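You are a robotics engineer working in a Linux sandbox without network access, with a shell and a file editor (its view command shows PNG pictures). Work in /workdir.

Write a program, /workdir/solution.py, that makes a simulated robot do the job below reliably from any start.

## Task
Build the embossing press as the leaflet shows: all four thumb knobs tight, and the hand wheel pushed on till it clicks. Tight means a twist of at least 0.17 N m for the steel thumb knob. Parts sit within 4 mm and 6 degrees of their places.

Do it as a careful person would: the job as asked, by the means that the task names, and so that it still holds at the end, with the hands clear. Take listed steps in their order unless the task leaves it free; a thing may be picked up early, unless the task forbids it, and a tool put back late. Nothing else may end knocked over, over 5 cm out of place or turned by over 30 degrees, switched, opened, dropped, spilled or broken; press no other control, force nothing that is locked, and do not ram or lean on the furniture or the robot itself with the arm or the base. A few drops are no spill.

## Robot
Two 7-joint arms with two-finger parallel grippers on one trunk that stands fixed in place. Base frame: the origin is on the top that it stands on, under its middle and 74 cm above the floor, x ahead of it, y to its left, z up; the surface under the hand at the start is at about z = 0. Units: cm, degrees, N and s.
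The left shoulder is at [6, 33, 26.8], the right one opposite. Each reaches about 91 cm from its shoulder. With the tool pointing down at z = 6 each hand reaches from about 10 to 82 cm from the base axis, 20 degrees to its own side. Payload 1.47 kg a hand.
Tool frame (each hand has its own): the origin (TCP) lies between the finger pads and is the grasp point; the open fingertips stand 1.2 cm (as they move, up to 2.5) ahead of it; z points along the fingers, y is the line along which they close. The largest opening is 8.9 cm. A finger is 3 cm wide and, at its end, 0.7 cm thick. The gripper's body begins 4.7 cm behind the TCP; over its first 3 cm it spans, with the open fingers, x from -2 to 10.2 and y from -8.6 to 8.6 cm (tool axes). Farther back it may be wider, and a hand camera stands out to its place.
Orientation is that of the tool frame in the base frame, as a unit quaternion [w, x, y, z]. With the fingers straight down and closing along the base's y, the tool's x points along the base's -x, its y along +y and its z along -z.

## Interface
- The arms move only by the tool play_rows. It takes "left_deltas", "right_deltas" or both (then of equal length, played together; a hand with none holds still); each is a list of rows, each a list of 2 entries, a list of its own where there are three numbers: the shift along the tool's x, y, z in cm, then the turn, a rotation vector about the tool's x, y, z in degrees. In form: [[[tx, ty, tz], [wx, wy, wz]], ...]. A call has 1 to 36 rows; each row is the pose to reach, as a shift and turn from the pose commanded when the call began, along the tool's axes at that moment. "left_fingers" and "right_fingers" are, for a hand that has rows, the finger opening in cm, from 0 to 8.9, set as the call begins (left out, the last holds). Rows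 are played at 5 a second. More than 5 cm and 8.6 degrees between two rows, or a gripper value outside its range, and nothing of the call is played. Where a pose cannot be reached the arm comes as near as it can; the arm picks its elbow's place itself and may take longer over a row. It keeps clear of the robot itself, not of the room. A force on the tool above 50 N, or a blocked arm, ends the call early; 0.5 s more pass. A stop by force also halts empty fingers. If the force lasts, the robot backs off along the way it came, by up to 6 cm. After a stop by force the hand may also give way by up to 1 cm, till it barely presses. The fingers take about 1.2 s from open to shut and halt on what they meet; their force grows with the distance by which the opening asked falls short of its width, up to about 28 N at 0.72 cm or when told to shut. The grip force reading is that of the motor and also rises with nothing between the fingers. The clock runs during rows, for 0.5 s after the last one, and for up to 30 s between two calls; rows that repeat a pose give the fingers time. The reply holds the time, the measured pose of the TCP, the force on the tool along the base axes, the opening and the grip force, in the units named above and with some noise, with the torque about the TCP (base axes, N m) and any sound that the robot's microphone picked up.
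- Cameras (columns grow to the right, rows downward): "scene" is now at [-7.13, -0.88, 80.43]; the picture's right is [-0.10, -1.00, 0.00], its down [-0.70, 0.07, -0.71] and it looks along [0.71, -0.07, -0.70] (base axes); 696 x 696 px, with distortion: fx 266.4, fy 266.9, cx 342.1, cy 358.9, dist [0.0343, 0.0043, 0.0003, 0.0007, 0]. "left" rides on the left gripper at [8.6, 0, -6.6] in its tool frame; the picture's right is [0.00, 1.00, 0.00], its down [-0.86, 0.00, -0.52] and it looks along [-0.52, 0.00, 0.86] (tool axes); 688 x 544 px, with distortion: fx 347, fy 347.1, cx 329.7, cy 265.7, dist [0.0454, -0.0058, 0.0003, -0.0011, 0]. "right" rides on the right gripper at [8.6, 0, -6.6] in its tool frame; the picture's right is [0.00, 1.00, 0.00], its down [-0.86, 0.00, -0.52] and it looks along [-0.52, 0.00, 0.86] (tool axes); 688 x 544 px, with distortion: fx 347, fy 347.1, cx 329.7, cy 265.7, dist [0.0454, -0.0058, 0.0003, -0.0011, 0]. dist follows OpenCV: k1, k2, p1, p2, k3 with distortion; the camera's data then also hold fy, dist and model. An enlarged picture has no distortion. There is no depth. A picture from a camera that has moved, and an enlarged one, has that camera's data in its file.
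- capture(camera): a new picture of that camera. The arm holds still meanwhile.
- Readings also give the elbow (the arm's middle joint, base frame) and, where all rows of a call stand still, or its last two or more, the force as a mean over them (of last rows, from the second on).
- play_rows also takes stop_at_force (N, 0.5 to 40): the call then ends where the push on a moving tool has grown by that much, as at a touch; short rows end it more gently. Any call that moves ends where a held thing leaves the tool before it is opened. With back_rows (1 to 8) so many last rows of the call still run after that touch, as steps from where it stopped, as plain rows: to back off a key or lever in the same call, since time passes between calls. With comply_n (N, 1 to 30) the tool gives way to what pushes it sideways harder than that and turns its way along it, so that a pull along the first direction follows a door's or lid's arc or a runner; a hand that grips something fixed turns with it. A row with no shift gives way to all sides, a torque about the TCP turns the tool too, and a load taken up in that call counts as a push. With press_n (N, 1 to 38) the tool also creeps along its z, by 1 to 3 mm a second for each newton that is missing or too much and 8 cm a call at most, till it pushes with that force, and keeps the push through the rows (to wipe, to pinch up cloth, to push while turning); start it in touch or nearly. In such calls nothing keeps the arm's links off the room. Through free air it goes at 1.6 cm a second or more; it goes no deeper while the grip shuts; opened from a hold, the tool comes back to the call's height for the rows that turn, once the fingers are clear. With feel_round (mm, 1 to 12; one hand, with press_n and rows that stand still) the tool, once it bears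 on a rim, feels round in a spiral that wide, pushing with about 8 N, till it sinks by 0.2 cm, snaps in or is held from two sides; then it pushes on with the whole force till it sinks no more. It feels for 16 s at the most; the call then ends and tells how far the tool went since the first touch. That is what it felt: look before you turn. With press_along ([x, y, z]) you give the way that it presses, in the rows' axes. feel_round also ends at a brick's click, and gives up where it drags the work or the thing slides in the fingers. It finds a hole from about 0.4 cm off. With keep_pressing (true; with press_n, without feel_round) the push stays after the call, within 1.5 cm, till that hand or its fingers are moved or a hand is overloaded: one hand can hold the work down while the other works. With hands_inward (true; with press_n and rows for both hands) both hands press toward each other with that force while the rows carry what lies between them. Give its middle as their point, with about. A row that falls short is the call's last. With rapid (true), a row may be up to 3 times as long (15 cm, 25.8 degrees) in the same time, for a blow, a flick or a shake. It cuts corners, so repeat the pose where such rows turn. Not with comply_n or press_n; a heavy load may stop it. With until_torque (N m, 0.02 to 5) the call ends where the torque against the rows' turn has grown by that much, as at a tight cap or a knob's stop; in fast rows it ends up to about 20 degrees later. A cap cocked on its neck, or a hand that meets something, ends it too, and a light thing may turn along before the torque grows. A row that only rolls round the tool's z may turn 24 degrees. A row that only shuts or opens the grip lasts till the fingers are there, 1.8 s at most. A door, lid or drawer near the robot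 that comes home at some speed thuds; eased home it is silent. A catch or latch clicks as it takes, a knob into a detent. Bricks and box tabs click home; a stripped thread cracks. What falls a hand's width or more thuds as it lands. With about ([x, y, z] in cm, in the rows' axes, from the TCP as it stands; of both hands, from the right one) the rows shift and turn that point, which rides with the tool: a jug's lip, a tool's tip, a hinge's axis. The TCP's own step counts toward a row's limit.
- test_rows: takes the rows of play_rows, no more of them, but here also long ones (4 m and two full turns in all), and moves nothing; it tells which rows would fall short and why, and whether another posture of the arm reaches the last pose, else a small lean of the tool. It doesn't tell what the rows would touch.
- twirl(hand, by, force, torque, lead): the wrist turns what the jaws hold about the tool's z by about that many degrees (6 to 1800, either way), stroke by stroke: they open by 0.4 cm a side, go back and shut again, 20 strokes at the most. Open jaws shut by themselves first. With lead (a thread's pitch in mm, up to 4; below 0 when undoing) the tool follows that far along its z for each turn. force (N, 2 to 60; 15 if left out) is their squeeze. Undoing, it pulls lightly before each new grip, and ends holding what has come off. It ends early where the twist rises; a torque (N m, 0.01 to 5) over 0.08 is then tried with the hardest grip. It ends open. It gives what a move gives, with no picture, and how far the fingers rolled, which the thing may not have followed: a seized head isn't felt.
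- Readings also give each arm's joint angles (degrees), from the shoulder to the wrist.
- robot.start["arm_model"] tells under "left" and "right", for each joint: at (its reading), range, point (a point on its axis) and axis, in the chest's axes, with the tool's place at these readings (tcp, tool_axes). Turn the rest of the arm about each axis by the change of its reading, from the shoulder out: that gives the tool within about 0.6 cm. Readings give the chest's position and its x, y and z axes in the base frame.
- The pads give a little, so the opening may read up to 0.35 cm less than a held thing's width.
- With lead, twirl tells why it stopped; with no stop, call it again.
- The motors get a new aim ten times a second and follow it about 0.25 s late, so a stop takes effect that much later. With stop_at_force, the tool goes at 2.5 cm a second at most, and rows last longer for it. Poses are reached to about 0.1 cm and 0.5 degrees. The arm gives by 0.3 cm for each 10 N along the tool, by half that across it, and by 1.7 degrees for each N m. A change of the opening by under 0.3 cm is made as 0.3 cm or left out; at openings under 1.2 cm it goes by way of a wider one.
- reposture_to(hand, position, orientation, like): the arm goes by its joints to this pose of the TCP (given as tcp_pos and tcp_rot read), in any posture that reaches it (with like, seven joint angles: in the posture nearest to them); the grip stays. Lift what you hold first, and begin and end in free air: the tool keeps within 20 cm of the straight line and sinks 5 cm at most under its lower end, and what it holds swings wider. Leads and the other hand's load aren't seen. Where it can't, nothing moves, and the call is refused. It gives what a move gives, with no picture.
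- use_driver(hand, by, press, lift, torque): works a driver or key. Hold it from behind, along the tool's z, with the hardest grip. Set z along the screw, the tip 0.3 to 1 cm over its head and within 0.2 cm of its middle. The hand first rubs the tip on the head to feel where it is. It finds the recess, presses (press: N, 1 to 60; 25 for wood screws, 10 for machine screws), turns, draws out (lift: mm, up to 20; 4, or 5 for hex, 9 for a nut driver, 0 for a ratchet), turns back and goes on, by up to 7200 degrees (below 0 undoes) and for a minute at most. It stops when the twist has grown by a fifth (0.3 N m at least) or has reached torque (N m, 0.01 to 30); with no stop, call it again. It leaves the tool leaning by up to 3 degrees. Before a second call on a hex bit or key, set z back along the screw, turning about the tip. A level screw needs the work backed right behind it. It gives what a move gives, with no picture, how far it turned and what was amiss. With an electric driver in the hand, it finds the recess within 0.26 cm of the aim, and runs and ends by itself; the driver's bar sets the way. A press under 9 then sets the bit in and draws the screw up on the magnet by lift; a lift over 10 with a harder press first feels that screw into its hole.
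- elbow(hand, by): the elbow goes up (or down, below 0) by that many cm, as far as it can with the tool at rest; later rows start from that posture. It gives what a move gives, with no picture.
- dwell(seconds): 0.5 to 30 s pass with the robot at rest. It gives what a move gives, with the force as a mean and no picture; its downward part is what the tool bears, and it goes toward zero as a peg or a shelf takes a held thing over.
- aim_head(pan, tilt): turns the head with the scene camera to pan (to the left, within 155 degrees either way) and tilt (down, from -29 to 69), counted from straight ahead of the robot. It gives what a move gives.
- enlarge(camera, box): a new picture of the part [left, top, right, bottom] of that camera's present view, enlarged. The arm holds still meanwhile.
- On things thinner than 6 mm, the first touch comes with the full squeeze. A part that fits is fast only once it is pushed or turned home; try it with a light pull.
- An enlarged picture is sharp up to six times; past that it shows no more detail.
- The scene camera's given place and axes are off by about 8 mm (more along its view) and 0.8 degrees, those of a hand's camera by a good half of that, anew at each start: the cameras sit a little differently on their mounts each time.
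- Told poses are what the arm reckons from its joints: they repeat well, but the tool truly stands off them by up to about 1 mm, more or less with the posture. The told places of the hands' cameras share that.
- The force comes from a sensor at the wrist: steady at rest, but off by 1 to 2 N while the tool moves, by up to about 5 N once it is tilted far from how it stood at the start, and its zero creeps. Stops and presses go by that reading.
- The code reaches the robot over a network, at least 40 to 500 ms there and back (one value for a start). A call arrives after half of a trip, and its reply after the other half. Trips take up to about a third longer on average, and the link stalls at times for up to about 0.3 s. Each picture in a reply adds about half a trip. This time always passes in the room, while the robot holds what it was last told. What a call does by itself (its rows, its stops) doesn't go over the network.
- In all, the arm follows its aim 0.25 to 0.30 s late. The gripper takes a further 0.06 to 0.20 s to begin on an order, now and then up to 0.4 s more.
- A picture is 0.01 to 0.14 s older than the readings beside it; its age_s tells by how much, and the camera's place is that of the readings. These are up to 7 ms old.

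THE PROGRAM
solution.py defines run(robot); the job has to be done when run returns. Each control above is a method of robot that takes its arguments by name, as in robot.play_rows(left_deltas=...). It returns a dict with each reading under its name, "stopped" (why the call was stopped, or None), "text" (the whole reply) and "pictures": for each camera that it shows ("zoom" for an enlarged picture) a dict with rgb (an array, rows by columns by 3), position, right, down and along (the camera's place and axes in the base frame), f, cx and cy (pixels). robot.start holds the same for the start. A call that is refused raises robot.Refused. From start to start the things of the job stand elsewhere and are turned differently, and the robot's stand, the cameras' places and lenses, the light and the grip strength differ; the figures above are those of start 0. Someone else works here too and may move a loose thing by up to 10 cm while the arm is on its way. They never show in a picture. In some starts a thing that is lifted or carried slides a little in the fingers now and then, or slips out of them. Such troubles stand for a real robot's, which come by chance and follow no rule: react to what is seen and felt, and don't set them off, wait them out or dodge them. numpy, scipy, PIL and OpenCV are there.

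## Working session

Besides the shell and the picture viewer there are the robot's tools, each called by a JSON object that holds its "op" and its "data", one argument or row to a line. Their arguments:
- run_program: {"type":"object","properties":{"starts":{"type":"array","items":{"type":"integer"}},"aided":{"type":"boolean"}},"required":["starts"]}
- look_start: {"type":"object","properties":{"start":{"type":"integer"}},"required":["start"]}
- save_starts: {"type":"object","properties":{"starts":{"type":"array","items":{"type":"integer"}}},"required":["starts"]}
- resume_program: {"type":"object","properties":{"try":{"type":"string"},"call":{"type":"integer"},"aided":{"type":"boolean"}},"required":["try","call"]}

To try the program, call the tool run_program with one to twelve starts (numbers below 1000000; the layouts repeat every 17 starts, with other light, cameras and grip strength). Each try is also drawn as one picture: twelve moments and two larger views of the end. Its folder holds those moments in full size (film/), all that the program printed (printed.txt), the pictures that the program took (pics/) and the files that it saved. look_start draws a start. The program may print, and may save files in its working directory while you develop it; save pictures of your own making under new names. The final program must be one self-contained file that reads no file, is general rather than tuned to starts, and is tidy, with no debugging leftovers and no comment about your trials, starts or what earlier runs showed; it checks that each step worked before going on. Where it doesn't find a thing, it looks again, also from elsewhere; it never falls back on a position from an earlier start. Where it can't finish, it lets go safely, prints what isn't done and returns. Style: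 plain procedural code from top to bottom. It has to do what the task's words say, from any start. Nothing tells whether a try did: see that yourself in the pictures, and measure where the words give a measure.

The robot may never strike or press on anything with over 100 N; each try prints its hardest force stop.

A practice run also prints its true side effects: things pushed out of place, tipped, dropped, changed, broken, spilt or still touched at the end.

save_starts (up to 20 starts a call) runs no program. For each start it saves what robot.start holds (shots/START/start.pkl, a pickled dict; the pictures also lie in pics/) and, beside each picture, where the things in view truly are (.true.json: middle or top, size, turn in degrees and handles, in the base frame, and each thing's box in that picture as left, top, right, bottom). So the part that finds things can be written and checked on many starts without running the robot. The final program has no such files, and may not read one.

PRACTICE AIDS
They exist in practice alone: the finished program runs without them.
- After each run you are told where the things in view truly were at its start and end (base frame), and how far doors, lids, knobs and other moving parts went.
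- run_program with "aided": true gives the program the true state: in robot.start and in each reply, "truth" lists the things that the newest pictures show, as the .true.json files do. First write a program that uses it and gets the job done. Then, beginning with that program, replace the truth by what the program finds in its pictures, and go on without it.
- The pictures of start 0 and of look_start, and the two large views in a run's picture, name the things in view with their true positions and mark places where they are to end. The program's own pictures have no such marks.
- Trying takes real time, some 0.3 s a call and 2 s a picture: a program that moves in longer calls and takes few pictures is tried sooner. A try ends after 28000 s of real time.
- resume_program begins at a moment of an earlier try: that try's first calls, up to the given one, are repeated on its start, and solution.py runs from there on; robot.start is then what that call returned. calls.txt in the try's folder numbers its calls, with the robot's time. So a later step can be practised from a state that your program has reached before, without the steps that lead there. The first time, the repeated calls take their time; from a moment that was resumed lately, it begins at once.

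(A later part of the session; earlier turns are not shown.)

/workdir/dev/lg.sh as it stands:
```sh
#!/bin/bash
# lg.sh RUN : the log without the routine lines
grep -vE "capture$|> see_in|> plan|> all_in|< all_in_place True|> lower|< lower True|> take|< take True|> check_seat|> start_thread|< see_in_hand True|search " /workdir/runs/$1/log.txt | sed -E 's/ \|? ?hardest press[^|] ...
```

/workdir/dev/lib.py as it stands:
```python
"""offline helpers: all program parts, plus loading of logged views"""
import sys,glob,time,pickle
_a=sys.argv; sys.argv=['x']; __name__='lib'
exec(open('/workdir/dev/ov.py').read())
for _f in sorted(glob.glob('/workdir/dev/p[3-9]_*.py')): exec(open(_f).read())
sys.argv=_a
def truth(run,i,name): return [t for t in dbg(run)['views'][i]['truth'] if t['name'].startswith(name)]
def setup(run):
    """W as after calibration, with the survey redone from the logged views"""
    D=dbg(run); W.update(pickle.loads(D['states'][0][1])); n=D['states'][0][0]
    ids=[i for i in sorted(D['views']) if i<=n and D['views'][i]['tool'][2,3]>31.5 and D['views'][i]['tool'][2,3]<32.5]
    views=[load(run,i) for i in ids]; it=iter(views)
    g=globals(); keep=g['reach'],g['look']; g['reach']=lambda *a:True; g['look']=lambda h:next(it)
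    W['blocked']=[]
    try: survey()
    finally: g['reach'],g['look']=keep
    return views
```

```bash
cd /workdir/dev; cat p2_vision.py
```

```text
# ---------------------------------------------------------------- pictures

def make_view(picture, hand, tool, width):
    axes = np.stack([picture['right'], picture['down'], picture['along']], 1)
    image = cv2.GaussianBlur(np.sqrt(picture['rgb'].astype(np.float32)) * 16, (0, 0), .8)
    view = dict(hand=hand, tool=tool, image=image, dist=picture.get('dist', np.zeros(5)),
                told=frame(picture['position'], Rotation.from_matrix(axes).as_matrix()),
                told_focal=np.array([picture['f'], picture.get('fy', picture['f'])]),
                centre=np.array([picture['cx'], picture['cy']]), hand_solids=moved(tool, gripper(width)[4:]))
    return corrected(view, W['mount'][hand])


def corrected(view, mount):
    """The view with its camera put right by mount: shift, turn, and focal length in per cent."""
    return dict(view, camera=view['told'] @ nudge(mount[:6]), focal=view['told_focal'] * (1 + mount[6] / 100))


def project(view, points):
    """Pixels and depths of points."""
    q = (np.asarray(points, float) - view['camera'][:3, 3]) @ view['camera'][:3, :3]
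    x, y = q[:, :2].T / np.maximum(q[:, 2], .1)
    k1, k2, p1, p2, k3 = view['dist']
    r2 = np.minimum(x * x + y * y, 3.)
    g = 1 + r2 * (k1 + r2 * (k2 + r2 * k3))
    bent = np.stack([x * g + 2 * p1 * x * y + p2 * (r2 + 2 * x * x), y * g + p1 * (r2 + 2 * y * y) + 2 * p2 * x * y], 1)
    return bent * view['focal'] + view['centre'], q[:, 2]


def ground(view, pixel, height):
    """Where the pixel's ray meets the level plane at that height."""
    eye, q = view['camera'][:3, 3], np.append((pixel - view['centre']) / view['focal'], 1)
    for _ in range(4):
        q[:2] += (pixel - project(view, [apply(view['camera'], q)])[0][0]) / view['focal']
    ray = view['camera'][:3, :3] @ q
    return eye + ray * (height - eye[2]) / min(ray[2], -.05)


def in_sight(view, points, cover=()):
    uv, depth = project(view, points)
    ok = (depth > 1) & (uv > 4).all(1) & (uv < np.array(view['image'].shape[1::-1]) - 5).all(1)
    eye = view['camera'][:3, 3]
    return ok & ~hidden(eye, points, view['hand_solids'], .07) & ~hidden(eye, points, cover, -.03)


def sample(image, uv):
    flat = uv.astype(np.float32).reshape(len(uv), -1, 2)
    values = cv2.remap(image, flat[..., 0], flat[..., 1], cv2.INTER_LINEAR, borderMode=cv2.BORDER_REPLICATE)
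    return values.reshape(uv.shape[:-1] + image.shape[2:])


def ramp(value, zero, one):
    return np.clip((value - zero) / (one - zero), 0, 1)


def tints(view):
    """Per pixel, on a logarithmic scale: red and blue against green, and green."""
    r, g, b = 2 * np.log(cv2.GaussianBlur(view['image'], (0, 0), .6).transpose(2, 0, 1) / 16 + .1)
    return np.dstack([r - g, b - g, g])


def guess_mat_tint(view):
    """The mat is the greenest of the large, middling bright things in the picture."""
    pixels = tints(view).reshape(-1, 3)
    red, _, g = pixels.T
    likely = (g > 3.7) & (g < np.percentile(g, 90) - .2) & (red < 0) & (red > -.36)
    return np.median(pixels[likely & (abs(red - np.percentile(red[likely], 20)) < .04)], 0)


def colours(view):
    """For each colour of the kit, how much each pixel shows it, judged against the green mat."""
    if 'colours' not in view:
        red, blue, g = tints(view).transpose(2, 0, 1)
        mat_red, mat_blue, level = W['mat'][view['hand']]
        red, blue = red - mat_red, blue - mat_blue
        mat = (abs(red) < .04) & (abs(blue) < .06) & (abs(g - level) < .7)
        light = g - (np.percentile(g[mat], 60) if mat.mean() > .03 else level)
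        steel = ramp(red, .05, .11) * ramp(red, .36, .28) * ramp(blue, -.13, -.05)
        view['colours'] = dict(
            steel=steel, grey=steel * ramp(light, -.3, -.1), white=steel * ramp(light, 0, .3),
            black=steel * ramp(light, .1, -.15), teal=ramp(red, -.14, -.26), mat=mat,
            pink=ramp(red, .32, .42) * ramp(blue, -.06, .02), wood=ramp(red, .12, .2) * ramp(blue, -.06, -.14))
    return view['colours']


def match_edges(view, model, T, reach, cover=()):
    """Pairs the model's visible edge points with edges of the picture within reach (cm) of them."""
    point, tangent = outline(model, apply(inv(T), view['camera'][:3, 3]))
    seen = in_sight(view, apply(T, point), cover)
    if seen.sum() < 3:
        return dict(point=np.zeros((0, 3)), at=np.zeros((0, 2)), normal=np.zeros((0, 2)), scale=np.ones(0), count=0)
    point, tangent = point[seen], tangent[seen]
    uv, depth = project(view, apply(T, point))
    along = project(view, apply(T, point + .01 * tangent))[0] - uv
    along /= norm(along, axis=1)[:, None] + 1e-12
    normal, scale = along[:, ::-1] * [1, -1], view['focal'][0] / depth
    span = max(1.5, reach * np.median(scale))
    s = np.arange(-np.ceil(span) - 2, np.ceil(span) + 2.1, .5)
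    strip = sample(view['image'], uv[:, None, None] + s[:, None, None] * normal[:, None, None]
                   + np.array([[-1.5], [0], [1.5]]) * along[:, None, None])
    across = norm(strip[:, 2:].mean(2) - strip[:, :-2].mean(2), axis=2)
    lengthwise = norm(strip[:, 1:-1, 2] - strip[:, 1:-1, 0], axis=2) / 3
    s = s[1:-1]
    peak = (across >= np.roll(across, 1, 1)) & (across > np.roll(across, -1, 1)) & (abs(s) <= span)
    merit = peak * (across > 2.5) * (across > 2 * lengthwise) * np.minimum(across, 30) ** .5 * np.exp(-(s / span) ** 2)
    i, k = np.arange(len(uv)), merit.argmax(1).clip(1, len(s) - 2)
    a, b, c = across[i, k - 1], across[i, k], across[i, k + 1]
    at = uv + (s[k] + .25 * (a - c) / np.minimum(a - 2 * b + c, -1e-6))[:, None] * normal
    found = merit[i, k] > 0
    return dict(point=point[found], at=at[found], normal=normal[found], scale=scale[found], count=len(point))


def misfit(view, T, match):
    return ((project(view, apply(T, match['point']))[0] - match['at']) * match['normal']).sum(1) / match['scale']


def adjust(x, leeway, misfits, reach):
    """Robust least squares for x, which is expected within leeway of zero."""
    r = misfits(x)
    J = np.stack([(misfits(x + e * 1e-3) - r) / 1e-3 for e in np.eye(len(x))], 1)
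    prior, step = 1 / np.asarray(leeway, float) ** 2, np.zeros(len(x))
    for _ in range(6):
        weight = 1 / (1 + ((r + J @ step) / (reach / 3)) ** 2) / max(.07, reach / 2) ** 2
        step = np.linalg.solve(J.T @ (J * weight[:, None]) + np.diag(prior), -J.T @ (weight * r) - prior * x)
    return x + step


def fit(views, kind, T, leeway, reach, cover=(), axes=None):
    """Fits a thing's pose to the views, and tells which share of its edges is then borne out.

    leeway holds three shifts and three turns about the thing's middle, along the given axes or the base's.
    """
    model = KIT[kind]
    pivot = frame(apply(T, model['middle']), np.eye(3) if axes is None else axes)
    inner, x = inv(pivot) @ T, np.zeros(6)
    for reach in [r for r in (1, .7, .5, .35, .25, .17, .12, .08, .07) if r <= reach]:
        matches = [match_edges(view, model, pivot @ nudge(x) @ inner, reach, cover) for view in views]

        def misfits(x):
            return np.concatenate([misfit(v, pivot @ nudge(x) @ inner, m) for v, m in zip(views, matches)])

        x = adjust(x, leeway, misfits, reach)
    close = np.maximum(.06, 1 / np.concatenate([m['scale'] for m in matches]))
    return pivot @ nudge(x) @ inner, (abs(misfits(x)) < close).sum() / max(25, sum(m['count'] for m in matches))


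def silhouettes(view, model, T):
    """For each of the model's colours, the outlines in the picture of the solids that have it."""
    return {colour: [cv2.convexHull(project(view, apply(T, skin([solid], 99 if solid[0] == 'box' else .6)))[0]
                                    .astype(np.float32))[:, 0] for solid in solids]
            for colour, solids in model['paint'].items()}


def colour_match(view, kind, T, slack, cover=()):
    """How well the thing's colours fill its outline and end there, at the best place within slack pixels of T."""
    hulls = silhouettes(view, KIT[kind], T)
    corners = np.vstack([hull for group in hulls.values() for hull in group])
    depth = project(view, [T[:3, 3]])[1][0]
    rim = int(np.clip(.45 * view['focal'][0] / max(depth, 1), 2, 30))
    low, high = np.floor(corners.min(0)).astype(int) - rim, np.ceil(corners.max(0)).astype(int) + rim
    size = tuple(high - low + 1)
    if max(size) > 900:
        return 0., T
    score, total, taken = 0., 1e-6, np.zeros(size[::-1], np.uint8)
    for colour in reversed(hulls):
        inside = np.zeros_like(taken)
        for hull in hulls[colour]:
            cv2.fillConvexPoly(inside, np.round((hull - low) * 8).astype(np.int32), 1, shift=3)
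        around = cv2.dilate(inside, cv2.getStructuringElement(cv2.MORPH_ELLIPSE, (2 * rim + 1,) * 2)) - inside
        stencil = (inside - .5 * around * min(2., inside.sum() / max(1, around.sum()))) * (1 - taken)
        taken |= inside
        shift = np.float32([[1, 0, slack - low[0]], [0, 1, slack - low[1]]])
        window = cv2.warpAffine(colours(view)[colour], shift, (size[0] + 2 * slack, size[1] + 2 * slack))
        score = score + cv2.matchTemplate(window, stencil.astype(np.float32), cv2.TM_CCORR)
        total += np.maximum(stencil, 0).sum()
    _, best, _, place = cv2.minMaxLoc(score / total)
    middle = apply(T, KIT[kind]['middle'])
    there = ground(view, project(view, [middle])[0][0] + np.array(place) - slack, middle[2])
    return best, frame(there - middle) @ T


def in_its_colours(views, kind, T, cover):
    """From 0 to 1: whether each painted piece of a thing in this pose shows its colour."""
    model, merit = KIT[kind], 1.
    for colour, solids in model['paint'].items():
        points, shown = apply(T, skin(model['solids'] if colour == 'steel' else solids, .5)), [[.5] * 5]
        for view in views:
            seen = points[in_sight(view, points, list(cover) + moved(T, model['solids']))]
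            if len(seen):
                shown.append(sample(colours(view)[shade(colour)], project(view, seen)[0]))
        merit *= ramp(np.concatenate(shown).mean(), 0, .5)
    return merit


def resting(kind, axes, place, floor=MAT_Z):
    """The pose of a thing that lies on the floor with these axes and its middle over the place."""
    points = KIT[kind]['skin'] @ axes.T
    return frame(np.append(place[:2] - points.mean(0)[:2], floor - points[:, 2].min()), axes)


def mat_outline(view):
    mask = cv2.morphologyEx(colours(view)['mat'].astype(np.uint8), cv2.MORPH_OPEN, np.ones((5, 5), np.uint8))
    _, labels, stats, _ = cv2.connectedComponentsWithStats(mask)
    areas = stats[:, 4] * (np.arange(len(stats)) > 0)
    return cv2.convexHull(np.argwhere((areas >= .1 * areas.max())[labels])[:, ::-1].astype(np.float32))


ON_MAT = (3, 3, .01, .1, .1, 30)
WAYS = np.array([way / norm(way) for way in np.mgrid[-2:3, -2:3, :3].reshape(3, -1).T
                 if np.gcd.reduce(way) == 1 and tuple(way[::-1]) > (0, 0, 0) and way @ way < 6])


def search(view, kind, cover=()):
    """All the places where the view shows a thing of this kind lying, as (merit, pose), the best first."""
    model, found = KIT[kind], []
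    mask = (colours(view)[next(iter(model['paint']))] > .5).astype(np.uint8)
    mask = cv2.morphologyEx(mask, cv2.MORPH_OPEN, np.ones((3, 3), np.uint8))
    _, _, stats, middles = cv2.connectedComponentsWithStats(mask)
    sides = np.sort(np.ptp(skin(next(iter(model['paint'].values())), 99), axis=0))
    floor, mat = MAT_Z + (.58 if 'roller' in kind else 0), mat_outline(view)
    for (_, _, width, height, area), middle in zip(stats[1:], middles[1:]):
        place = ground(view, middle, MAT_Z + 1.5)
        scale = view['focal'][0] / project(view, [place])[1][0]
        share = area / scale ** 2 / (sides[1] * sides[2])
        if not .25 < share < 6 or cv2.pointPolygonTest(mat, tuple(middle), True) < -2 * scale:
            continue
        slack = int(max(1.5 * scale, (max(width, height) - sides[1] * scale) / 2))
        tries = [colour_match(view, kind, resting(kind, turn(Z, yaw) @ model['stand'], place, floor), slack)
                 for yaw in range(0, 360 if 'roller' in kind else model['repeat'], 10)]
        for score, T in sorted(tries, key=lambda t: -t[0])[:6]:
            if score > .35:
                T, share = fit([view], kind, T, ON_MAT, .7, cover)
                share *= ramp(in_sight(view, apply(T, model['skin'])).mean(), .5, .95) * in_its_colours([view], kind, T, ())
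                found.append((share * colour_match(view, kind, T, 2)[0], T))
    return sorted(found, key=lambda t: -t[0])


def shade(colour):
    """The colour that covers this one both in the light and in the shade."""
    return 'steel' if colour in ('white', 'grey') else colour


def colour_gate(view, kind):
    return np.max([colours(view)[shade(colour)] for colour in KIT[kind]['paint']], 0)


def fill(view, points):
    """The pixels within the outline of those of the points that lie before the camera."""
    uv, depth = project(view, points)
    mask = np.zeros(view['image'].shape[:2], np.uint8)
    return cv2.fillConvexPoly(mask, cv2.convexHull(uv[depth > 1.5].astype(np.int32)), 1) if (depth > 1.5).any() else mask


def strange_edges(view, kind, things):
    """Per pixel, the doubled direction of an edge in the kind's colours that none of the known things explains."""
    image, cover = view['image'], solids_of(things)
    edge = cv2.Canny(image.clip(0, 255).astype(np.uint8), 14, 28, L2gradient=True) // 255
    for other, T in things:
        points = apply(T, outline(KIT[other], apply(inv(T), view['camera'][:3, 3]))[0])
        for pixel in project(view, points[in_sight(view, points, cover)])[0]:
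            cv2.circle(edge, pixel.round().astype(int).tolist(), 3, 0, -1)
    slope = ((cv2.Sobel(image, -1, 1, 0) + 1j * cv2.Sobel(image, -1, 0, 1)) ** 2).sum(2)
    return -slope / (abs(slope) + 1e-6) * edge * cv2.dilate(colour_gate(view, kind), np.ones((5, 5), np.uint8))


def edge_cloud(views, kind, points, blur, things, beyond):
    """For each point in space: how well the views show an edge there along each of WAYS, and the thing's middle."""
    _, board, half = W['board']
    mat = apply(board, skin([box(*np.outer(half - (.8, .8, 0), (-1, 1)).ravel()[:4], half[2], half[2])], 2))
    doubled, weights, likely, seen = [], [], 0., 0.
    for view in views:
        fingers = np.max([fill(view, skin([solid], .7)) for solid in view['hand_solids']], 0)
        clear = 1 - cv2.dilate(fingers, np.ones((7, 7), np.uint8))
        edge = strange_edges(view, kind, things) * clear * np.maximum(fill(view, mat), beyond)
        scale = view['focal'][0] / norm(view['camera'][:3, 3] - points.mean((0, 1, 2)))
        fine, wide = blur * scale, (.3 * KIT[kind]['radius'] + .4) * scale
        maps = [cv2.GaussianBlur(part.astype(np.float32), (0, 0), fine) * fine * 2.5 for part in (edge.real, edge.imag)]
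        busy = np.minimum(cv2.GaussianBlur(abs(edge).astype(np.float32), (0, 0), wide) * wide * 2, 1)
        maps += [np.log(.1 + busy * cv2.GaussianBlur(colour_gate(view, kind), (0, 0), .5 * scale)), np.ones_like(busy)]
        uv = project(view, points.reshape(-1, 3))[0].astype(np.float32).reshape(len(points), -1, 2)
        values = cv2.remap(np.dstack(maps) * clear[..., None], uv, None, cv2.INTER_LINEAR).reshape(*points.shape[:3], 4)
        likely, seen = likely + values[..., 2] + values[..., 3], seen + values[..., 3:]
        flat = (WAYS @ view['camera'][:3, 0] + 1j * WAYS @ view['camera'][:3, 1]) ** 2
        doubled.append(values[..., :2].clip(-1, 1))
        weights += [flat.real, flat.imag]
    doubled = np.concatenate(doubled, 3) * 80 / np.maximum(seen, 3)
    return np.array([(doubled @ weight).astype(np.int8) for weight in np.float32(weights).T]), likely


def postures(kind):
    """Every way that a thing may lie: its axes, and the edges then seen from above, counted from its middle."""
    model, found = KIT[kind], []
    for tilt in range(0, 181, 15):
        spins = max(1, round(model['repeat'] * np.sin(np.radians(tilt)) / 15)) if model['repeat'] > 30 else 1
        for spin in np.arange(spins) * model['repeat'] / spins:
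            axes = turn(X, tilt) @ turn(Z, spin)
            eyes = [model['middle'] + (25 * Z + side) @ axes for side in (10 * X, -10 * X, 10 * Y, -10 * Y)]
            edges = np.concatenate([outline(model, eye) for eye in eyes], 1)
            point, tangent = edges[:, np.linspace(0, edges.shape[1] - 1, 70).astype(int)]
            for yaw in range(0, 360 if tilt % 180 else model['repeat'], 10):
                R = turn(Z, yaw) @ axes
                found.append((R, (point - model['middle']) @ R.T, tangent @ R.T))
    return found


def guess_poses(views, kind, place, things, beyond):
    """Tries a thing in every posture round the place against the strange edges, and gives the likeliest poses.

    beyond is the weight of edges outside the mat; at 1 the thing is tried beside the mat, else on it.
    """
    model, lies = KIT[kind], postures(kind)
    blur = np.clip(.075 * model['radius'], .2, .55)
    cells = np.indices([int(span / blur) for span in (34, 34, 14)]).transpose(1, 2, 3, 0)
    points = cells * blur + (place[0] - 17, place[1] - 17, .4)
    cloud, likely = edge_cloud(views, kind, points, blur, things, beyond)
    margin, room = int(model['radius'] / blur) + 2, 16000000 // len(lies)
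    cloud = np.pad(cloud, [(0, 0)] + [(margin, margin)] * 3)
    even = (cells.sum(3) % 2 == 0) & ((cells[..., 2] % 2 == 0) | (model['repeat'] <= 30))
    cells, points, likely = cells[even], points[even], likely[even]
    tried = np.flatnonzero((distance(points * (1, 1, 0), [W['board']]) < .5) == (beyond < 1))
    tried = tried[np.argsort(-likely[tried])[:3 * room]]
    tried = tried[distance(points[tried], solids_of(things) + [W['board']] + W['fences'][2:]) > .3][:room]
    starts, best = (cells[tried] + margin) @ cloud.strides[1:], np.zeros(len(tried), int)
    for k, (_, point, tangent) in enumerate(lies):
        steps = np.c_[abs(tangent @ WAYS.T).argmax(1), np.round(point / blur)].astype(int) @ cloud.strides
        scores = cloud.ravel().take(steps[:, None] + starts).sum(0, dtype=np.int16)
        best = np.maximum(best, scores.astype(int) * len(lies) + k)
    guesses = []
    for k in np.argsort(-best)[:2500]:
        middle, R = points[tried[k]], lies[best[k] % len(lies)][0]
        T = frame(middle - R @ model['middle'], R)
        rivals = [G for G in guesses if norm(apply(G, model['middle']) - middle) < .5 * model['radius'] + .7]
        if len(guesses) < 16 and len(rivals) < 4 and not any(alike(kind, G, T, 1.5, 19) for G in rivals):
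            guesses.append(T)
    return guesses


def alike(kind, a, b, cm, degrees):
    """Whether two poses are nearly the same, a turn of the thing into itself aside."""
    spins = range(0, 360, KIT[kind]['repeat'] if KIT[kind]['repeat'] > 30 else 4)
    return norm((a - b)[:3, 3]) < cm and any(near(a, b @ frame(axes=turn(Z, spin)), cm, degrees) for spin in spins)


def evidence(views, kind, T, cover):
    """How strongly edges and colours speak for a thing in this pose."""
    model, count = KIT[kind], 0.
    for view in views:
        match = match_edges(view, model, T, .08, cover)
        count += (abs(misfit(view, T, match)) < np.maximum(.06, 1 / match['scale'])).sum() - .35 * match['count']
    sunk = (distance(apply(T, model['skin']), cover) < -.3).mean()
    return count * in_its_colours(views, kind, T, cover) * max(.4, ramp(sunk, .1, 0))


def locate(views, kind, guesses, cover):
    """Fits the guesses, and the best of them turned over; gives the winner with the share of its edges borne out."""
    def refined(T):
        T, share = fit(views, kind, T, (1, 1, 1, 15, 15, 15), min(.7, .2 * KIT[kind]['radius']), cover)
        return evidence(views, kind, T, cover), share, T

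    found = sorted((refined(T) for T in guesses), key=lambda t: -t[0])
    body = KIT[kind]['body'] * Z
    for axis, degrees in ((X, 90), (X, 180), (X, 270), (Y, 180), (Z, 180), (Z, 15)):
        found.append(refined(found[0][2] @ frame(body, turn(axis, degrees)) @ frame(-body)))
    merit, share, T = max(found, key=lambda t: t[0] * (1 + .03 * t[2][2, 2]))
    return T, share * (merit > 40)


def solids_of(things):
    return [solid for kind, T in things for solid in moved(T, KIT[kind]['solids'])]
```

```bash
cd /workdir; ls runs | tail -30; cat dev/sm.sh; cat dev/n1.py; cat dev/n4.py
```

```text
018_start51
018_start52
018_start55
018_start60
018_start63
018_start66
019_start68
019_start69
019_start70
019_start71
019_start72
019_start73
019_start74
019_start75
019_start76
019_start77
019_start78
019_start80
020_start76
020_start77
020_start80
020_start81
020_start82
020_start83
020_start84
020_start85
020_start86
020_start87
020_start94
020_start97
#!/bin/bash
# sm.sh RUN... : what was out of the ordinary
for r in "$@"; do echo "== $r $(tail -1 /workdir/runs/$r/printed.txt) $(grep -o '^ *#[0-9]* t[0-9]*' /workdir/runs/$r/log.txt | tail -1)"
/workdir/dev/lg.sh $r 900 | grep -E "PRINT|REFUSED|Traceback|Error|> find|< find|spot |mount=False|False|lost True|heard|> clear_hand|> set_down|push_home|round=|fell short|blocked|above 50|left the tool" | grep -v "^ *< check_seat None lost False seat (" | sed -E 's/ rel\[[^]]*\]//; s/ M\[.*el\[[^]]*\]//; s/\| the (left|right) tool went since the first touch//; s/stopped in row [0-9]+ \((left|right) hand\)//' | cut -c1-${W:-190}; done
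exec(open('/workdir/dev/lib.py').read())
for run in sys.argv[1:]:
    vs=setup(run); _,b,h=W['board']
    print(run,len(vs),'middle',round(W['middle'],1),'board',(b[:3,3]-h-(0,W['middle'],0))[:2],(b[:3,3]+h-(0,W['middle'],0))[:2],sum(p['lost'] for p in W['parts']),flush=True)
    if run[-2:] not in ('17','22','26'): continue
    for kind,seats in SEATS.items():
        for seat in seats:
            t=time.time(); part,grip,ok=plan(kind,seat); t=time.time()-t; part.update(grip); hand=part['hand']; T=hand_pose(part)
            W['aim'][hand]=T
            like=LEVEL if kind=='hand wheel' else upright(min(330, 310 - HANDS[hand] * bearing(hand, seat_pose(hand, 'thumb knob', seat) @ frame(axes=HOME)))) if kind=='thumb knob' else HOME+.3*T[:3,:3]
            G=held_goal(hand,part,seat,STOP.get(kind,0),like)
            print(f"  {kind:15} {ok} {hand:5} rel {turn_of(T[:3,:3]@HOME.T).round()} wide {part['wide']:.1f} room {room_for(T,part['width'],part['wide'],obstacles('left')+W['fences']):.2f} j {posture(hand,T).round()} seat: rel {turn_of(G[:3,:3]@HOME.T).round()} clear {clearance(G,part['loose'],obstacles(hand,part)+W['fences']):.2f} j {posture(hand,G).round()} {t:.1f}s")
            part['seat']=seat
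exec(open('/workdir/dev/lib.py').read())
for run in sys.argv[1:]:
    W.clear(); vs=setup(run)
    for kind,seats in SEATS.items():
        for seat in seats:
            part,grip,ok=plan(kind,seat); part.update(grip); hand=part['hand']; T=hand_pose(part)
            if not ok: print('NOT OK',kind)
            if kind=='hand wheel':
                G=held_goal(hand,part,seat,0,LEVEL)
                for i,s in enumerate(gripper(part['loose'])):
                    P=apply(G,skin([s],.5)); print(i,round(distance(P,obstacles(hand,part)).min(),2),[round(distance(P,[f]).min(),2) for f in W['fences']])
                for h,up in ((4.5,12),(4.5,0),(0,0)):
                    g=raised(held_goal(hand,part,seat,h,LEVEL),up); j=posture(hand,g); print(j.round(),roomy(hand,j),gap(arm_pose(hand,j),g))
            part['seat']=seat
    for hand in HANDS:
        base=W['base'][hand]; r=[]
        for yaw, lean, height in ((180, -20 * HANDS[hand] * X, 20), (90, 0 * X, 18), (180, 16 * Y, 18), (270, 0 * X, 18),(180, -18 * Y, 20), (180, 10 * HANDS[hand] * X, 26)):
            r.append(bool(roomy(hand,posture(hand,frame(base[:3, 3] + height * turn(lean, 1)[:, 2], turn(lean, 1) @ upright(yaw))))))
        r+=[bool(roomy(hand,posture(hand,frame((x,W['middle']+y*HANDS[hand],32),SCAN)))) for x,y in ((51,22),(46,4),(45,31),(51,33))]
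        r+=[bool(roomy(hand,posture(hand,frame((51,y*HANDS[hand],34),SCAN)))) for y in (26,14,36)]
        print(run,round(W['middle']),hand,r)
```

```bash
cd /workdir; cat dev/lib.py; grep -n "left the tool\|leaves the tool\|slipped" runs/0{15,16,17,18,19,20}_*/log.txt | grep -v PRINT | sed -E 's/ F\[.*el\[[^]]*\]//' | cut -c1-220 | head -50
```

```text
"""offline helpers: all program parts, plus loading of logged views"""
import sys,glob,time,pickle
_a=sys.argv; sys.argv=['x']; __name__='lib'
exec(open('/workdir/dev/ov.py').read())
for _f in sorted(glob.glob('/workdir/dev/p[3-9]_*.py')): exec(open(_f).read())
sys.argv=_a
def truth(run,i,name): return [t for t in dbg(run)['views'][i]['truth'] if t['name'].startswith(name)]
def setup(run):
    """W as after calibration, with the survey redone from the logged views"""
    D=dbg(run); W.update(pickle.loads(D['states'][0][1])); n=D['states'][0][0]
    ids=[i for i in sorted(D['views']) if i<=n and D['views'][i]['tool'][2,3]>31.5 and D['views'][i]['tool'][2,3]<32.5]
    views=[load(run,i) for i in ids]; it=iter(views)
    g=globals(); keep=g['reach'],g['look']; g['reach']=lambda *a:True; g['look']=lambda h:next(it)
    W['blocked']=[]
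    try: survey()
    finally: g['reach'],g['look']=keep
    return views
runs/015_start22/log.txt:126:  #73 t146 l  deltas=7 -> [50.51  7.46 18.95] rel[ 0.1 -0.   0.3] e[2.32 1.67 0.06] | heard: thud | stopped in row 6 (left hand): the held thing left the tool; the commanded pose is now the m
runs/015_start26/log.txt:255:  #140 t230 r  deltas=4 -> [46.12 13.08 11.74] rel[  0.3   0.4 -90.2] e[ 0.02 -0.04  0.08] | stopped in row 4 (right hand): the held thing left the tool; the commanded pose is now the measure
runs/016_start38/log.txt:216:  #120 t254 l  deltas=4 -> [36.81 -6.91 11.68] rel[ -0.   -0.1 -89.8] e[-0.02  0.    0.02] | stopped in row 4 (left hand): the held thing left the tool; the commanded pose is now the measured
runs/016_start46/log.txt:83:  #51 t95 r  deltas=7 -> [49.89 -2.15 18.92] rel[-0.  -0.1 -0.1] e[ 1.71 -1.57  0.03] | heard: thud | stopped in row 6 (right hand): the held thing left the tool; the commanded pose is now the
runs/017_start22/log.txt:470:  #226 t478 r  deltas=9 -> [ 54.64 -37.94  17.12] rel[-0.3  0.4 89.7] e[  6.3  -11.32  -0.08] | stopped in row 5 (right hand): the held thing left the tool; the commanded pose is now the meas
runs/017_start26/log.txt:235:  #116 t229 l  deltas=8 -> [51.95 17.97 19.64] rel[  0.1  -0.1 -89.8] e[5.05 1.64 0.08] | heard: thud | stopped in row 6 (left hand): the held thing left the tool; the commanded pose is now t
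runs/017_start30/log.txt:376:  #184 t373 l  deltas=7 -> [48.3  18.91 19.11] rel[-0.1  0.  -0.2] e[-0.06  0.1   0.01] | heard: thud | stopped in row 7 (left hand): the held thing left the tool; the commanded pose is now t
runs/017_start46/log.txt:685:  #331 t711 l  deltas=10 -> [45.31 31.79 17.76] rel[ 0.1 -0.  -4.6] e[0.34 7.2  0.02] | heard: thud | stopped in row 5 (left hand): the held thing left the tool; the commanded pose is now the
runs/019_start68/log.txt:496:  #229 t415 r  deltas=5 -> [41.47 -4.64 17.18] rel[-0.3  0.1 89.8] e[-0.08 -0.02 -0.02] | stopped in row 5 (right hand): the held thing left the tool; the commanded pose is now the measured o
runs/019_start68/log.txt:645:  #306 t555 l  force=12 deltas=5 -> [36.03 25.43  8.49] rel[  0.1   0.1 -89.8] e[0.02 0.   0.07] | stopped in row 5 (left hand): the held thing left the tool; the commanded pose is now the me
runs/020_start76/log.txt:597:  #292 t465 l  deltas=8 -> [37.47  9.24 18.56] rel[ -0.1   0.4 -89.7] e[-1.25  4.87 -0.05] | stopped in row 6 (left hand): the held thing left the tool; the commanded pose is now the measured
runs/020_start80/log.txt:284:  #143 t249 r  deltas=2 -> [46.02 13.16  9.7 ] rel[ -0.1   0.1 -89.8] e[-0.02  0.01  0.04] | stopped in row 2 (right hand): the held thing left the tool; the commanded pose is now the measure
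runs/020_start80/log.txt:822:  #411 t1115 l  deltas=12 -> [44.54 26.77 17.74] rel[ 0.2 -0.2 81.6] e[0.35 5.84 0.  ] | heard: thud | stopped in row 6 (left hand): the held thing left the tool; the commanded pose is now th
runs/020_start82/log.txt:617:  #302 t501 l  deltas=8 -> [36.39 14.24 18.72] rel[  0.1  -0.1 -89.8] e[-2.33  9.81  0.11] | stopped in row 4 (left hand): the held thing left the tool; the commanded pose is now the measured
runs/020_start82/log.txt:856:  #430 t972 l  deltas=13 -> [43.66 14.81 17.81] rel[ 0.1 -0.  12.7] e[1.55 4.4  0.07] | heard: thud | stopped in row 8 (left hand): the held thing left the tool; the commanded pose is now the
runs/020_start82/log.txt:1013:  #513 t1371 r  deltas=7 -> [ 53.83 -42.83  22.96] rel[  0.   0. -90.] e[ 3.39 -6.77  0.03] | stopped in row 4 (right hand): the held thing left the tool; the commanded pose is now the measu
runs/020_start85/log.txt:902:  #453 t1410 r  force=12 deltas=5 -> [ 54.96 -34.91  12.78] rel[  0.1  -0.  -90. ] e[0.02 0.   0.04] | stopped in row 5 (right hand): the held thing left the tool; the commanded pose is now t
runs/020_start86/log.txt:869:  #435 t1228 l  force=12 deltas=5 -> [45.44 25.21  7.6 ] rel[  0.    0.1 -14.6] e[ 0.02 -0.02  0.06] | stopped in row 5 (left hand): the held thing left the tool; the commanded pose is now th
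runs/020_start97/log.txt:132:  #72 t128 l  deltas=7 -> [52.09 28.57 18.9 ] rel[ 0.2 -0.   0.1] e[3.89 2.84 0.  ] | stopped in row 5 (left hand): the held thing left the tool; the commanded pose is now the measured one
runs/020_start97/log.txt:990:  #499 t1197 l  deltas=15 -> [45.12 40.6  17.81] rel[ 0.3 -0.1 10.6] e[0.38 7.48 0.07] | heard: thud | stopped in row 8 (left hand): the held thing left the tool; the commanded pose is now th
runs/020_start97/log.txt:1087:  #550 t1411 r  force=12 deltas=5 -> [ 55.04 -25.15  12.7 ] rel[ -0.1   0.1 -90.6] e[-0.    0.04 -0.03] | stopped in row 5 (right hand): the held thing left the tool; the commanded pose is n
```

```bash
cd /workdir; W=170 dev/sm.sh 020_start94 | head -50
```

```text
== 020_start94 calls 97 real 302 cpu 45 #97 t207
 < take False lost False seat None
> find lower block STATE 47
 spot [51, 53, 55, 57, 59] lower block share 0.83 [55.43 -3.5 1.57] r[-0.17 -1.7 178.7] cpu 37
< find seat None [55.42 -3.53 1.5] r[0. 0. 178.71] tilt 0 err[0.02 -0.03 0.] tilt 0
 < plan lower block mount=False right w7.2 wide 8.6 tilt 0 held [0. 0. 2.09] r[127.28 -127.28 -0.] cpu 39
 > set_down lower block
 < set_down None lost True seat None
> find lower block STATE 74
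 spot [78, 80, 82, 84, 86] lower block share 0.84 [53.56 -6.65 1.58] r[0.45 0.03 0.] cpu 44
< find seat None [53.56 -6.66 1.5] r[0. 0. 0.] tilt 0 err[-0.04 -0.06 0.] tilt 0
 #93 t200 l deltas=5 -> [53.97 -6.46 11.63] F[0.4 0.4 -0.2] e[0.31 0.13 1.43] | the left upper arm leant on something, up to 92 N | : the arm was blocked (upper arm on so
 #94 t202 l force=5 deltas=14 -> [53.88 -6.99 12.72] F[-0.4 0.2 0.3] e[0.22 -0.4 7.02] | the left upper arm leant on something, up to 53 N | : the arm was blocked (upper 
 #95 t203 l deltas=3 -> [54.03 -7.06 13.73] F[-0.4 0.2 0.] e[0.37 -0.47 1.53] | the left upper arm leant on something, up to 42 N | : the arm was blocked (upper arm on so
 < take False lost False seat None
> find lower block STATE 95
 #96 t204 l deltas=4 -> [54.14 -7.32 17.03] F[-0.3 0.2 0.] e[0.11 -0.26 -4.97] | the left upper arm leant on something, up to 54 N | : the arm was blocked (upper arm on s
 REFUSED reposture_to a move was refused: it found no way there; nothing moved
 REFUSED reposture_to a move was refused: it found no way there; nothing moved
 REFUSED reposture_to a move was refused: it found no way there; nothing moved
 REFUSED reposture_to a move was refused: it found no way there; nothing moved
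 REFUSED reposture_to a move was refused: it found no way there; nothing moved
 REFUSED reposture_to a move was refused: it found no way there; nothing moved
 REFUSED reposture_to a move was refused: it found no way there; nothing moved
 REFUSED reposture_to a move was refused: it found no way there; nothing moved
 REFUSED reposture_to a move was refused: it found no way there; nothing moved
 REFUSED reposture_to a move was refused: it found no way there; nothing moved
PRINT Stopped: the right arm does not move. Not mounted: lower block, lower block, steel roller, feed table, feed table, tall block, tall block, rubber roller, pressure b
#97 t207 l deltas=3 -> [53.97 -7.63 18.47] F[0. 0.3 0.1] e[-0.16 -0.22 -3.54] | the left upper arm leant on something, up to 49 N | : the arm was blocked (upper arm on so
```

```bash
cd /workdir; grep -n "" runs/020_start94/log.txt | sed -n '62,80p;150,185p' | sed -E 's/ M\[[^]]*\]//' | cut -c1-330
```

```text
62:  search 41 gear guard 0.75 [ 55.  -24.6   1.5] [ 0. -0.  1.]
63:  search 41 hand wheel 0.27 [ 54.9 -26.5   1.5] [ 0.  0. 15.]
64:< survey bridge [35.9 35.5  1.5] [0. 0. 0.] ; feed table [57.   4.5  1.5] [ 0.  0. -0.] ; steel roller [ 44.1 -14.5   3.9] [-90.   0.  -0.] ; gear guard [ 55.  -24.6   1.5] [ 0. -0.  1.] ; hand wheel [55.  47.9  1.5] [ 0. -0. 15.] ; feed table [57.1 19.5  1.5] [-0.  0.  0.] ; tall block [55.  36.6  1.5] [0. 0. 0.] ; rubber ro
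65:> attempt lower block (0, -7.8, 0) STATE 41
66:  > plan 
67:  < plan lower block mount=True right w2.2 wide 4.2 tilt 0 held [ 0.  -0.   4.2] r[-180.    0.   -0.] cpu 33
68:  > take lower block
69:    #42 t93 r reposture_to position=[55.0, -6.5, 22.0] like=[28.39, 17.08, 0.0, 96.48, 0.01, 66.44, 28.38] orientation=[-0.0, 1.0, 0.0, -0.0] -> [54.97 -6.53 21.93] rel[-0.1  0.2 -0.1] F[ 0.2 -0.1 -0.1] w8.87 g0.2 j[27 17  1 96  0 67 29] el[ 18. -27.  53.] 
70:    #43 t95 r  fingers=4.2 deltas=4 -> [55.01 -6.49 12.17] rel[-0.1 -0.2 -0.1] F[ 0.  -0.4  0.3] w4.25 g0.2 j[ 27  23   1 105  -1  52  29] el[ 20. -25.  52.] e[ 0.01  0.01 -0.03]
71:    #44 r capture
72:    fit [44] lower block share 0.92 [54.92 -6.53  1.5 ] r[0.   0.01 0.43] moved [-0.08 -0.03  0.  ] [0.   0.01 0.41] err[-0.08 -0.03  0.  ] true yaw 90.0 tilt 0
73:    > all_in_place 
74:    < all_in_place True []
75:    #45 t96 r  deltas=2 -> [54.9  -6.5  10.25] rel[-0.1 -0.2  0.5] F[0.1 0.  0.1] w4.25 g0.0 j[ 27  24   1 106  -1  49  29] el[ 21. -25.  51.] e[-0.02  0.03  0.05]
76:    #46 t99 r  force=5 deltas=11 -> [54.97 -6.49  6.46] rel[-0.  -0.1  0.5] F[ 0.1 -0.3  0.9] w4.25 g0.0 j[ 27  28   1 107  -1  44  29] el[ 22. -24.  50.] e[0.05 0.04 0.76] | stopped in row 11 (right hand): FORCE
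77:    #47 t101 r  deltas=5 -> [54.91 -6.51 12.24] rel[-0.  -0.2  0.5] F[ 0.  -0.1  0.1] w4.25 g0.1 j[ 27  23   2 105  -1  52  29] el[ 20. -26.  52.] e[-0.01  0.02  0.04]
78:  < take False lost False seat None
79:> find lower block STATE 47
80:  #48 t102 r  deltas=4 -> [54.91 -6.49 22.  ] rel[-0.  -0.2  0.5] F[ 0.  -0.4  0. ] w4.25 g0.1 j[27 17  2 97 -1 66 29] el[ 18. -27.  53.] e[-0.01  0.03  0.03]
150:    #88 t184 l reposture_to position=[53.56, -6.66, 22.0] like=[39.82, 30.32, -0.0, 76.95, 0.0, 72.73, -140.16] orientation=[0.0, -0.0, 1.0, 0.0] -> [53.57 -6.67 22.  ] rel[   0.2   -0.2 -179.8] F[-0.4  0.3  0.2] w8.87 g0.2 j[  38   30    2   77   -1   72 -139] el[21. 21. 50.] 
151:    #89 t186 l  fingers=4.2 deltas=4 -> [53.58 -6.6  12.19] rel[  -0.2    0.2 -179.8] F[-0.2  0.5  0. ] w4.25 g0.1 j[  37   35    3   86   -2   59 -139] el[23. 20. 48.] e[ 0.02  0.06 -0.01]
152:    #90 l capture
153:    fit [90] lower block share 0.97 [53.66 -6.59  1.5 ] r[ 0.   -0.02 -0.07] moved [0.1  0.08 0.  ] [ 0.   -0.02 -0.07] err[0.06 0.01 0.  ] true yaw 90.0 tilt 0
154:    > all_in_place 
155:    < all_in_place True []
156:    #91 t192 l  deltas=28 -> [53.66 -6.59 11.27] rel[ -0.3   0.  -12. ] F[-0.4  0.3  0. ] w4.25 g0.0 j[ 61  39 -28  86  20  60  16] el[19. 15. 47.] e[0.05 0.03 0.01]
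157:    #92 t199 l  deltas=28 -> [53.64 -6.57 10.36] rel[ -0.   -0.2 155.9] F[-0.2  0.2 -0.1] w4.25 g0.0 j[ 78  51 -55  85  44  67 172] el[15. 10. 43.] e[-0.01  0.02  0.03]
158:    #93 t200 l  deltas=5 -> [53.97 -6.46 11.63] rel[ -0.7   2.7 171.3] F[ 0.4  0.4 -0.2] w4.25 g0.2 j[ 87  77 -91  83  79  92 175] el[13.  5. 33.] e[0.31 0.13 1.43] | the left upper arm leant on something, up to 92 N | hardest press of base, trunk or arm so far: 74 N | stops so far: 1 | stopped in row 4 (left hand): the arm 
159:    #94 t202 l  force=5 deltas=14 -> [53.88 -6.99 12.72] rel[ -1.2   5.  171.1] F[-0.4  0.2  0.3] w4.25 g0.1 j[ 88  75 -90  83  79  91 175] el[13.  5. 34.] e[ 0.22 -0.4   7.02] | the left upper arm leant on something, up to 53 N | hardest press of base, trunk or arm so far: 74 N | stops so far: 2 | stopped in row 3 (left han
160:    #95 t203 l  deltas=3 -> [54.03 -7.06 13.73] rel[ -2.2   6.2 171.4] F[-0.4  0.2  0. ] w4.25 g0.0 j[ 88  77 -93  83  82  93 175] el[12.  5. 34.] e[ 0.37 -0.47  1.53] | the left upper arm leant on something, up to 42 N | hardest press of base, trunk or arm so far: 74 N | stops so far: 3 | stopped in row 2 (left hand): the a
161:  < take False lost False seat None
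162:> find lower block STATE 95
163:  #96 t204 l  deltas=4 -> [54.14 -7.32 17.03] rel[ -3.6   8.3 171.5] F[-0.3  0.2  0. ] w4.25 g0.1 j[  87   79 -100   82   86   99  175] el[13.  5. 33.] e[ 0.11 -0.26 -4.97] | the left upper arm leant on something, up to 54 N | hardest press of base, trunk or arm so far: 74 N | stops so far: 4 | stopped in row 3 (left hand): 
164:  REFUSED reposture_to a move was refused: it found no way there; nothing moved
165:  REFUSED reposture_to a move was refused: it found no way there; nothing moved
166:  REFUSED reposture_to a move was refused: it found no way there; nothing moved
167:  REFUSED reposture_to a move was refused: it found no way there; nothing moved
168:  REFUSED reposture_to a move was refused: it found no way there; nothing moved
169:  REFUSED reposture_to a move was refused: it found no way there; nothing moved
170:  REFUSED reposture_to a move was refused: it found no way there; nothing moved
171:  REFUSED reposture_to a move was refused: it found no way there; nothing moved
172:  REFUSED reposture_to a move was refused: it found no way there; nothing moved
173:  REFUSED reposture_to a move was refused: it found no way there; nothing moved
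174:PRINT Stopped: the right arm does not move. Not mounted: lower block, lower block, steel roller, feed table, feed table, tall block, tall block, rubber roller, pressure block, pressure block, bridge, thumb knob, thumb knob, thumb knob, thumb knob, gear guard, hand wheel
175:#97 t207 l  deltas=3 -> [53.97 -7.63 18.47] rel[ -4.3  10.  171.2] F[0.  0.3 0.1] w4.25 g0.0 j[  87   79 -102   82   87  100  175] el[13.  5. 33.] e[-0.16 -0.22 -3.54] | the left upper arm leant on something, up to 49 N | hardest press of base, trunk or arm so far: 74 N | stops so far: 5 | stopped in row 2 (left hand): the a
```

```bash
cd /workdir; grep "< survey" runs/020_start{81,83,84}/log.txt | cut -c1-1500
```

```text
runs/020_start81/log.txt:< survey bridge [35.9 25.5  1.5] [ 0.  0. -0.] ; feed table [57.  -5.3  1.5] [  -0.    0. -180.] ; feed table [57.   9.4  1.5] [  0.   0. 180.] ; rubber roller [ 37.  -24.4   3.9] [-90.  -0.   0.] ; hand wheel [55.  37.9  1.5] [ 0.  0. 15.] ; gear guard [ 55.  -34.5   1.5] [ 0. -0.  1.] ; lower block [ 55.  -16.4   1.5] [ -0.  -0. 180.] ; steel roller [ 44.1 -24.4   3.9] [-90.  -0.   0.] ; pressure block [ 55.1 -28.4   1.5] [ 0. -0. -0.] ; pressure block [55.  32.6  1.5] [-0. -0. -0.] ; tall block [55.1 26.4  1.5] [ 0. -0. -0.] ; thumb knob [45.5 29.8  1.5] [ 0.  0. -4.] ; thumb knob [45.5 24.1  1.5] [ 0.  0. -6.] ; thumb knob [45.5 18.5  1.5] [-0. -0. 18.] ; tall block [ 55.1 -22.4   1.5] [-0. -0.  0.] ; lower block [55.  20.5  1.5] [ -0.   0. 180.] ; thumb knob [45.5 35.4  1.5] [ 0.  0. 16.] ; cradle [ 37.  -32.2   1.5] [-0. -0.  0.] ; cradle [ 37.  -16.5   1.5] [-0. -0.  0.] ; cradle [ 44.1 -32.3   1.5] [-0. -0.  0.] ; cradle [ 44.1 -16.6   1.5] [-0. -0.  0.] 
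runs/020_start83/log.txt:< survey bridge [35.9 15.5  1.5] [0. 0. 0.] ; feed table [ 57.  -15.5   1.5] [-0.  0. -0.] ; hand wheel [55.  27.9  1.5] [ 0.  0. 15.] ; feed table [57.  -0.5  1.5] [  -0.   -0. -180.] ; rubber roller [ 37.  -34.5   3.9] [-90.   0.  -0.] ; tall block [55.  16.5  1.5] [  -0.    0. -180.] ; pressure block [ 55.  -38.6   1.5] [ 0.  0. -0.] ; steel roller [ 44.1 -34.6   3.9] [-90.  -0.   0.] ; pressure block [55.  22.6  1.5] [-0.  0.  0.] ; lower block [ 55.  -26.6   1.5] [  0.  -0. 180.] ; lower block [55.  10.5  1.5] [ -0.  -0. 180.] ; thumb knob [45.4 19.8  1.5] [-0.  0. -3.] ; thumb knob [45.4 25.4  1.5] [-0.  0.  5.] ; thumb knob [45.4 14.1  1.5] [-0. -0. -9.] ; thumb knob [45.4  8.5  1.5] [-0.  0. 14.] ; tall block [ 55.  -32.6   1.5] [-0. -0.  1.] ; gear guard [ 55.  -44.7   1.5] [-0. -0.  1.] ; cradle [ 37.  -42.3   1.5] [-0.  0. -0.] ; cradle [ 37.  -26.6   1.5] [-0.  0. -0.] ; cradle [ 44.1 -42.4   1.5] [-0. -0.  0.] ; cradle [ 44.1 -26.7   1.5] [-0. -0.  0.] 
runs/020_start84/log.txt:< survey bridge [35.8 25.4  1.5] [ 0.  0. -0.] ; feed table [57.  -5.6  1.5] [ 0.  0. -0.] ; feed table [56.9  9.4  1.5] [-0.  0.  0.] ; hand wheel [54.9 37.8  1.5] [ 0.  0. 15.] ; gear guard [ 54.9 -34.7   1.5] [-0. -0.  1.] ; rubber roller [ 37.  -24.5   3.9] [-90.   0.  -0.] ; lower block [ 55.  -16.6   1.5] [-0.  0. -0.] ; tall block [54.9 26.4  1.5] [ 0. -0.  1.] ; pressure block [ 54.9 -28.6   1.5] [ -0.  -0. 180.] ; lower block [54.9 20.4  1.5] [  -0.    0. -180.] ; steel roller [ 44.  -24.5   3.9] [-90.   0.  -0.] ; pressure block [54.9 32.4  1.5] [  -0.   -0. -180.] ; thumb knob [45.4 35.3  1.5] [ 0.  0. 13.] ; thumb knob [45.3 29.7  1.5] [-0.  0. -8.] ; thumb knob [45.3 18.4  1.5] [-0.  0.  9.] ; tall block [ 55.  -22.6   1.5] [-0.  0.  1.] ; thumb knob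 [45.3 24.   1.5] [-0.  0. 13.] ; cradle [ 36.9 -32.3   1.5] [-0.  0. -0.] ; cradle [ 37.  -16.6   1.5] [-0.  0. -0.] ; cradle [ 43.9 -32.4   1.5] [-0.  0. -0.] ; cradle [ 44.  -16.7   1.5] [-0.  0. -0.] 
```

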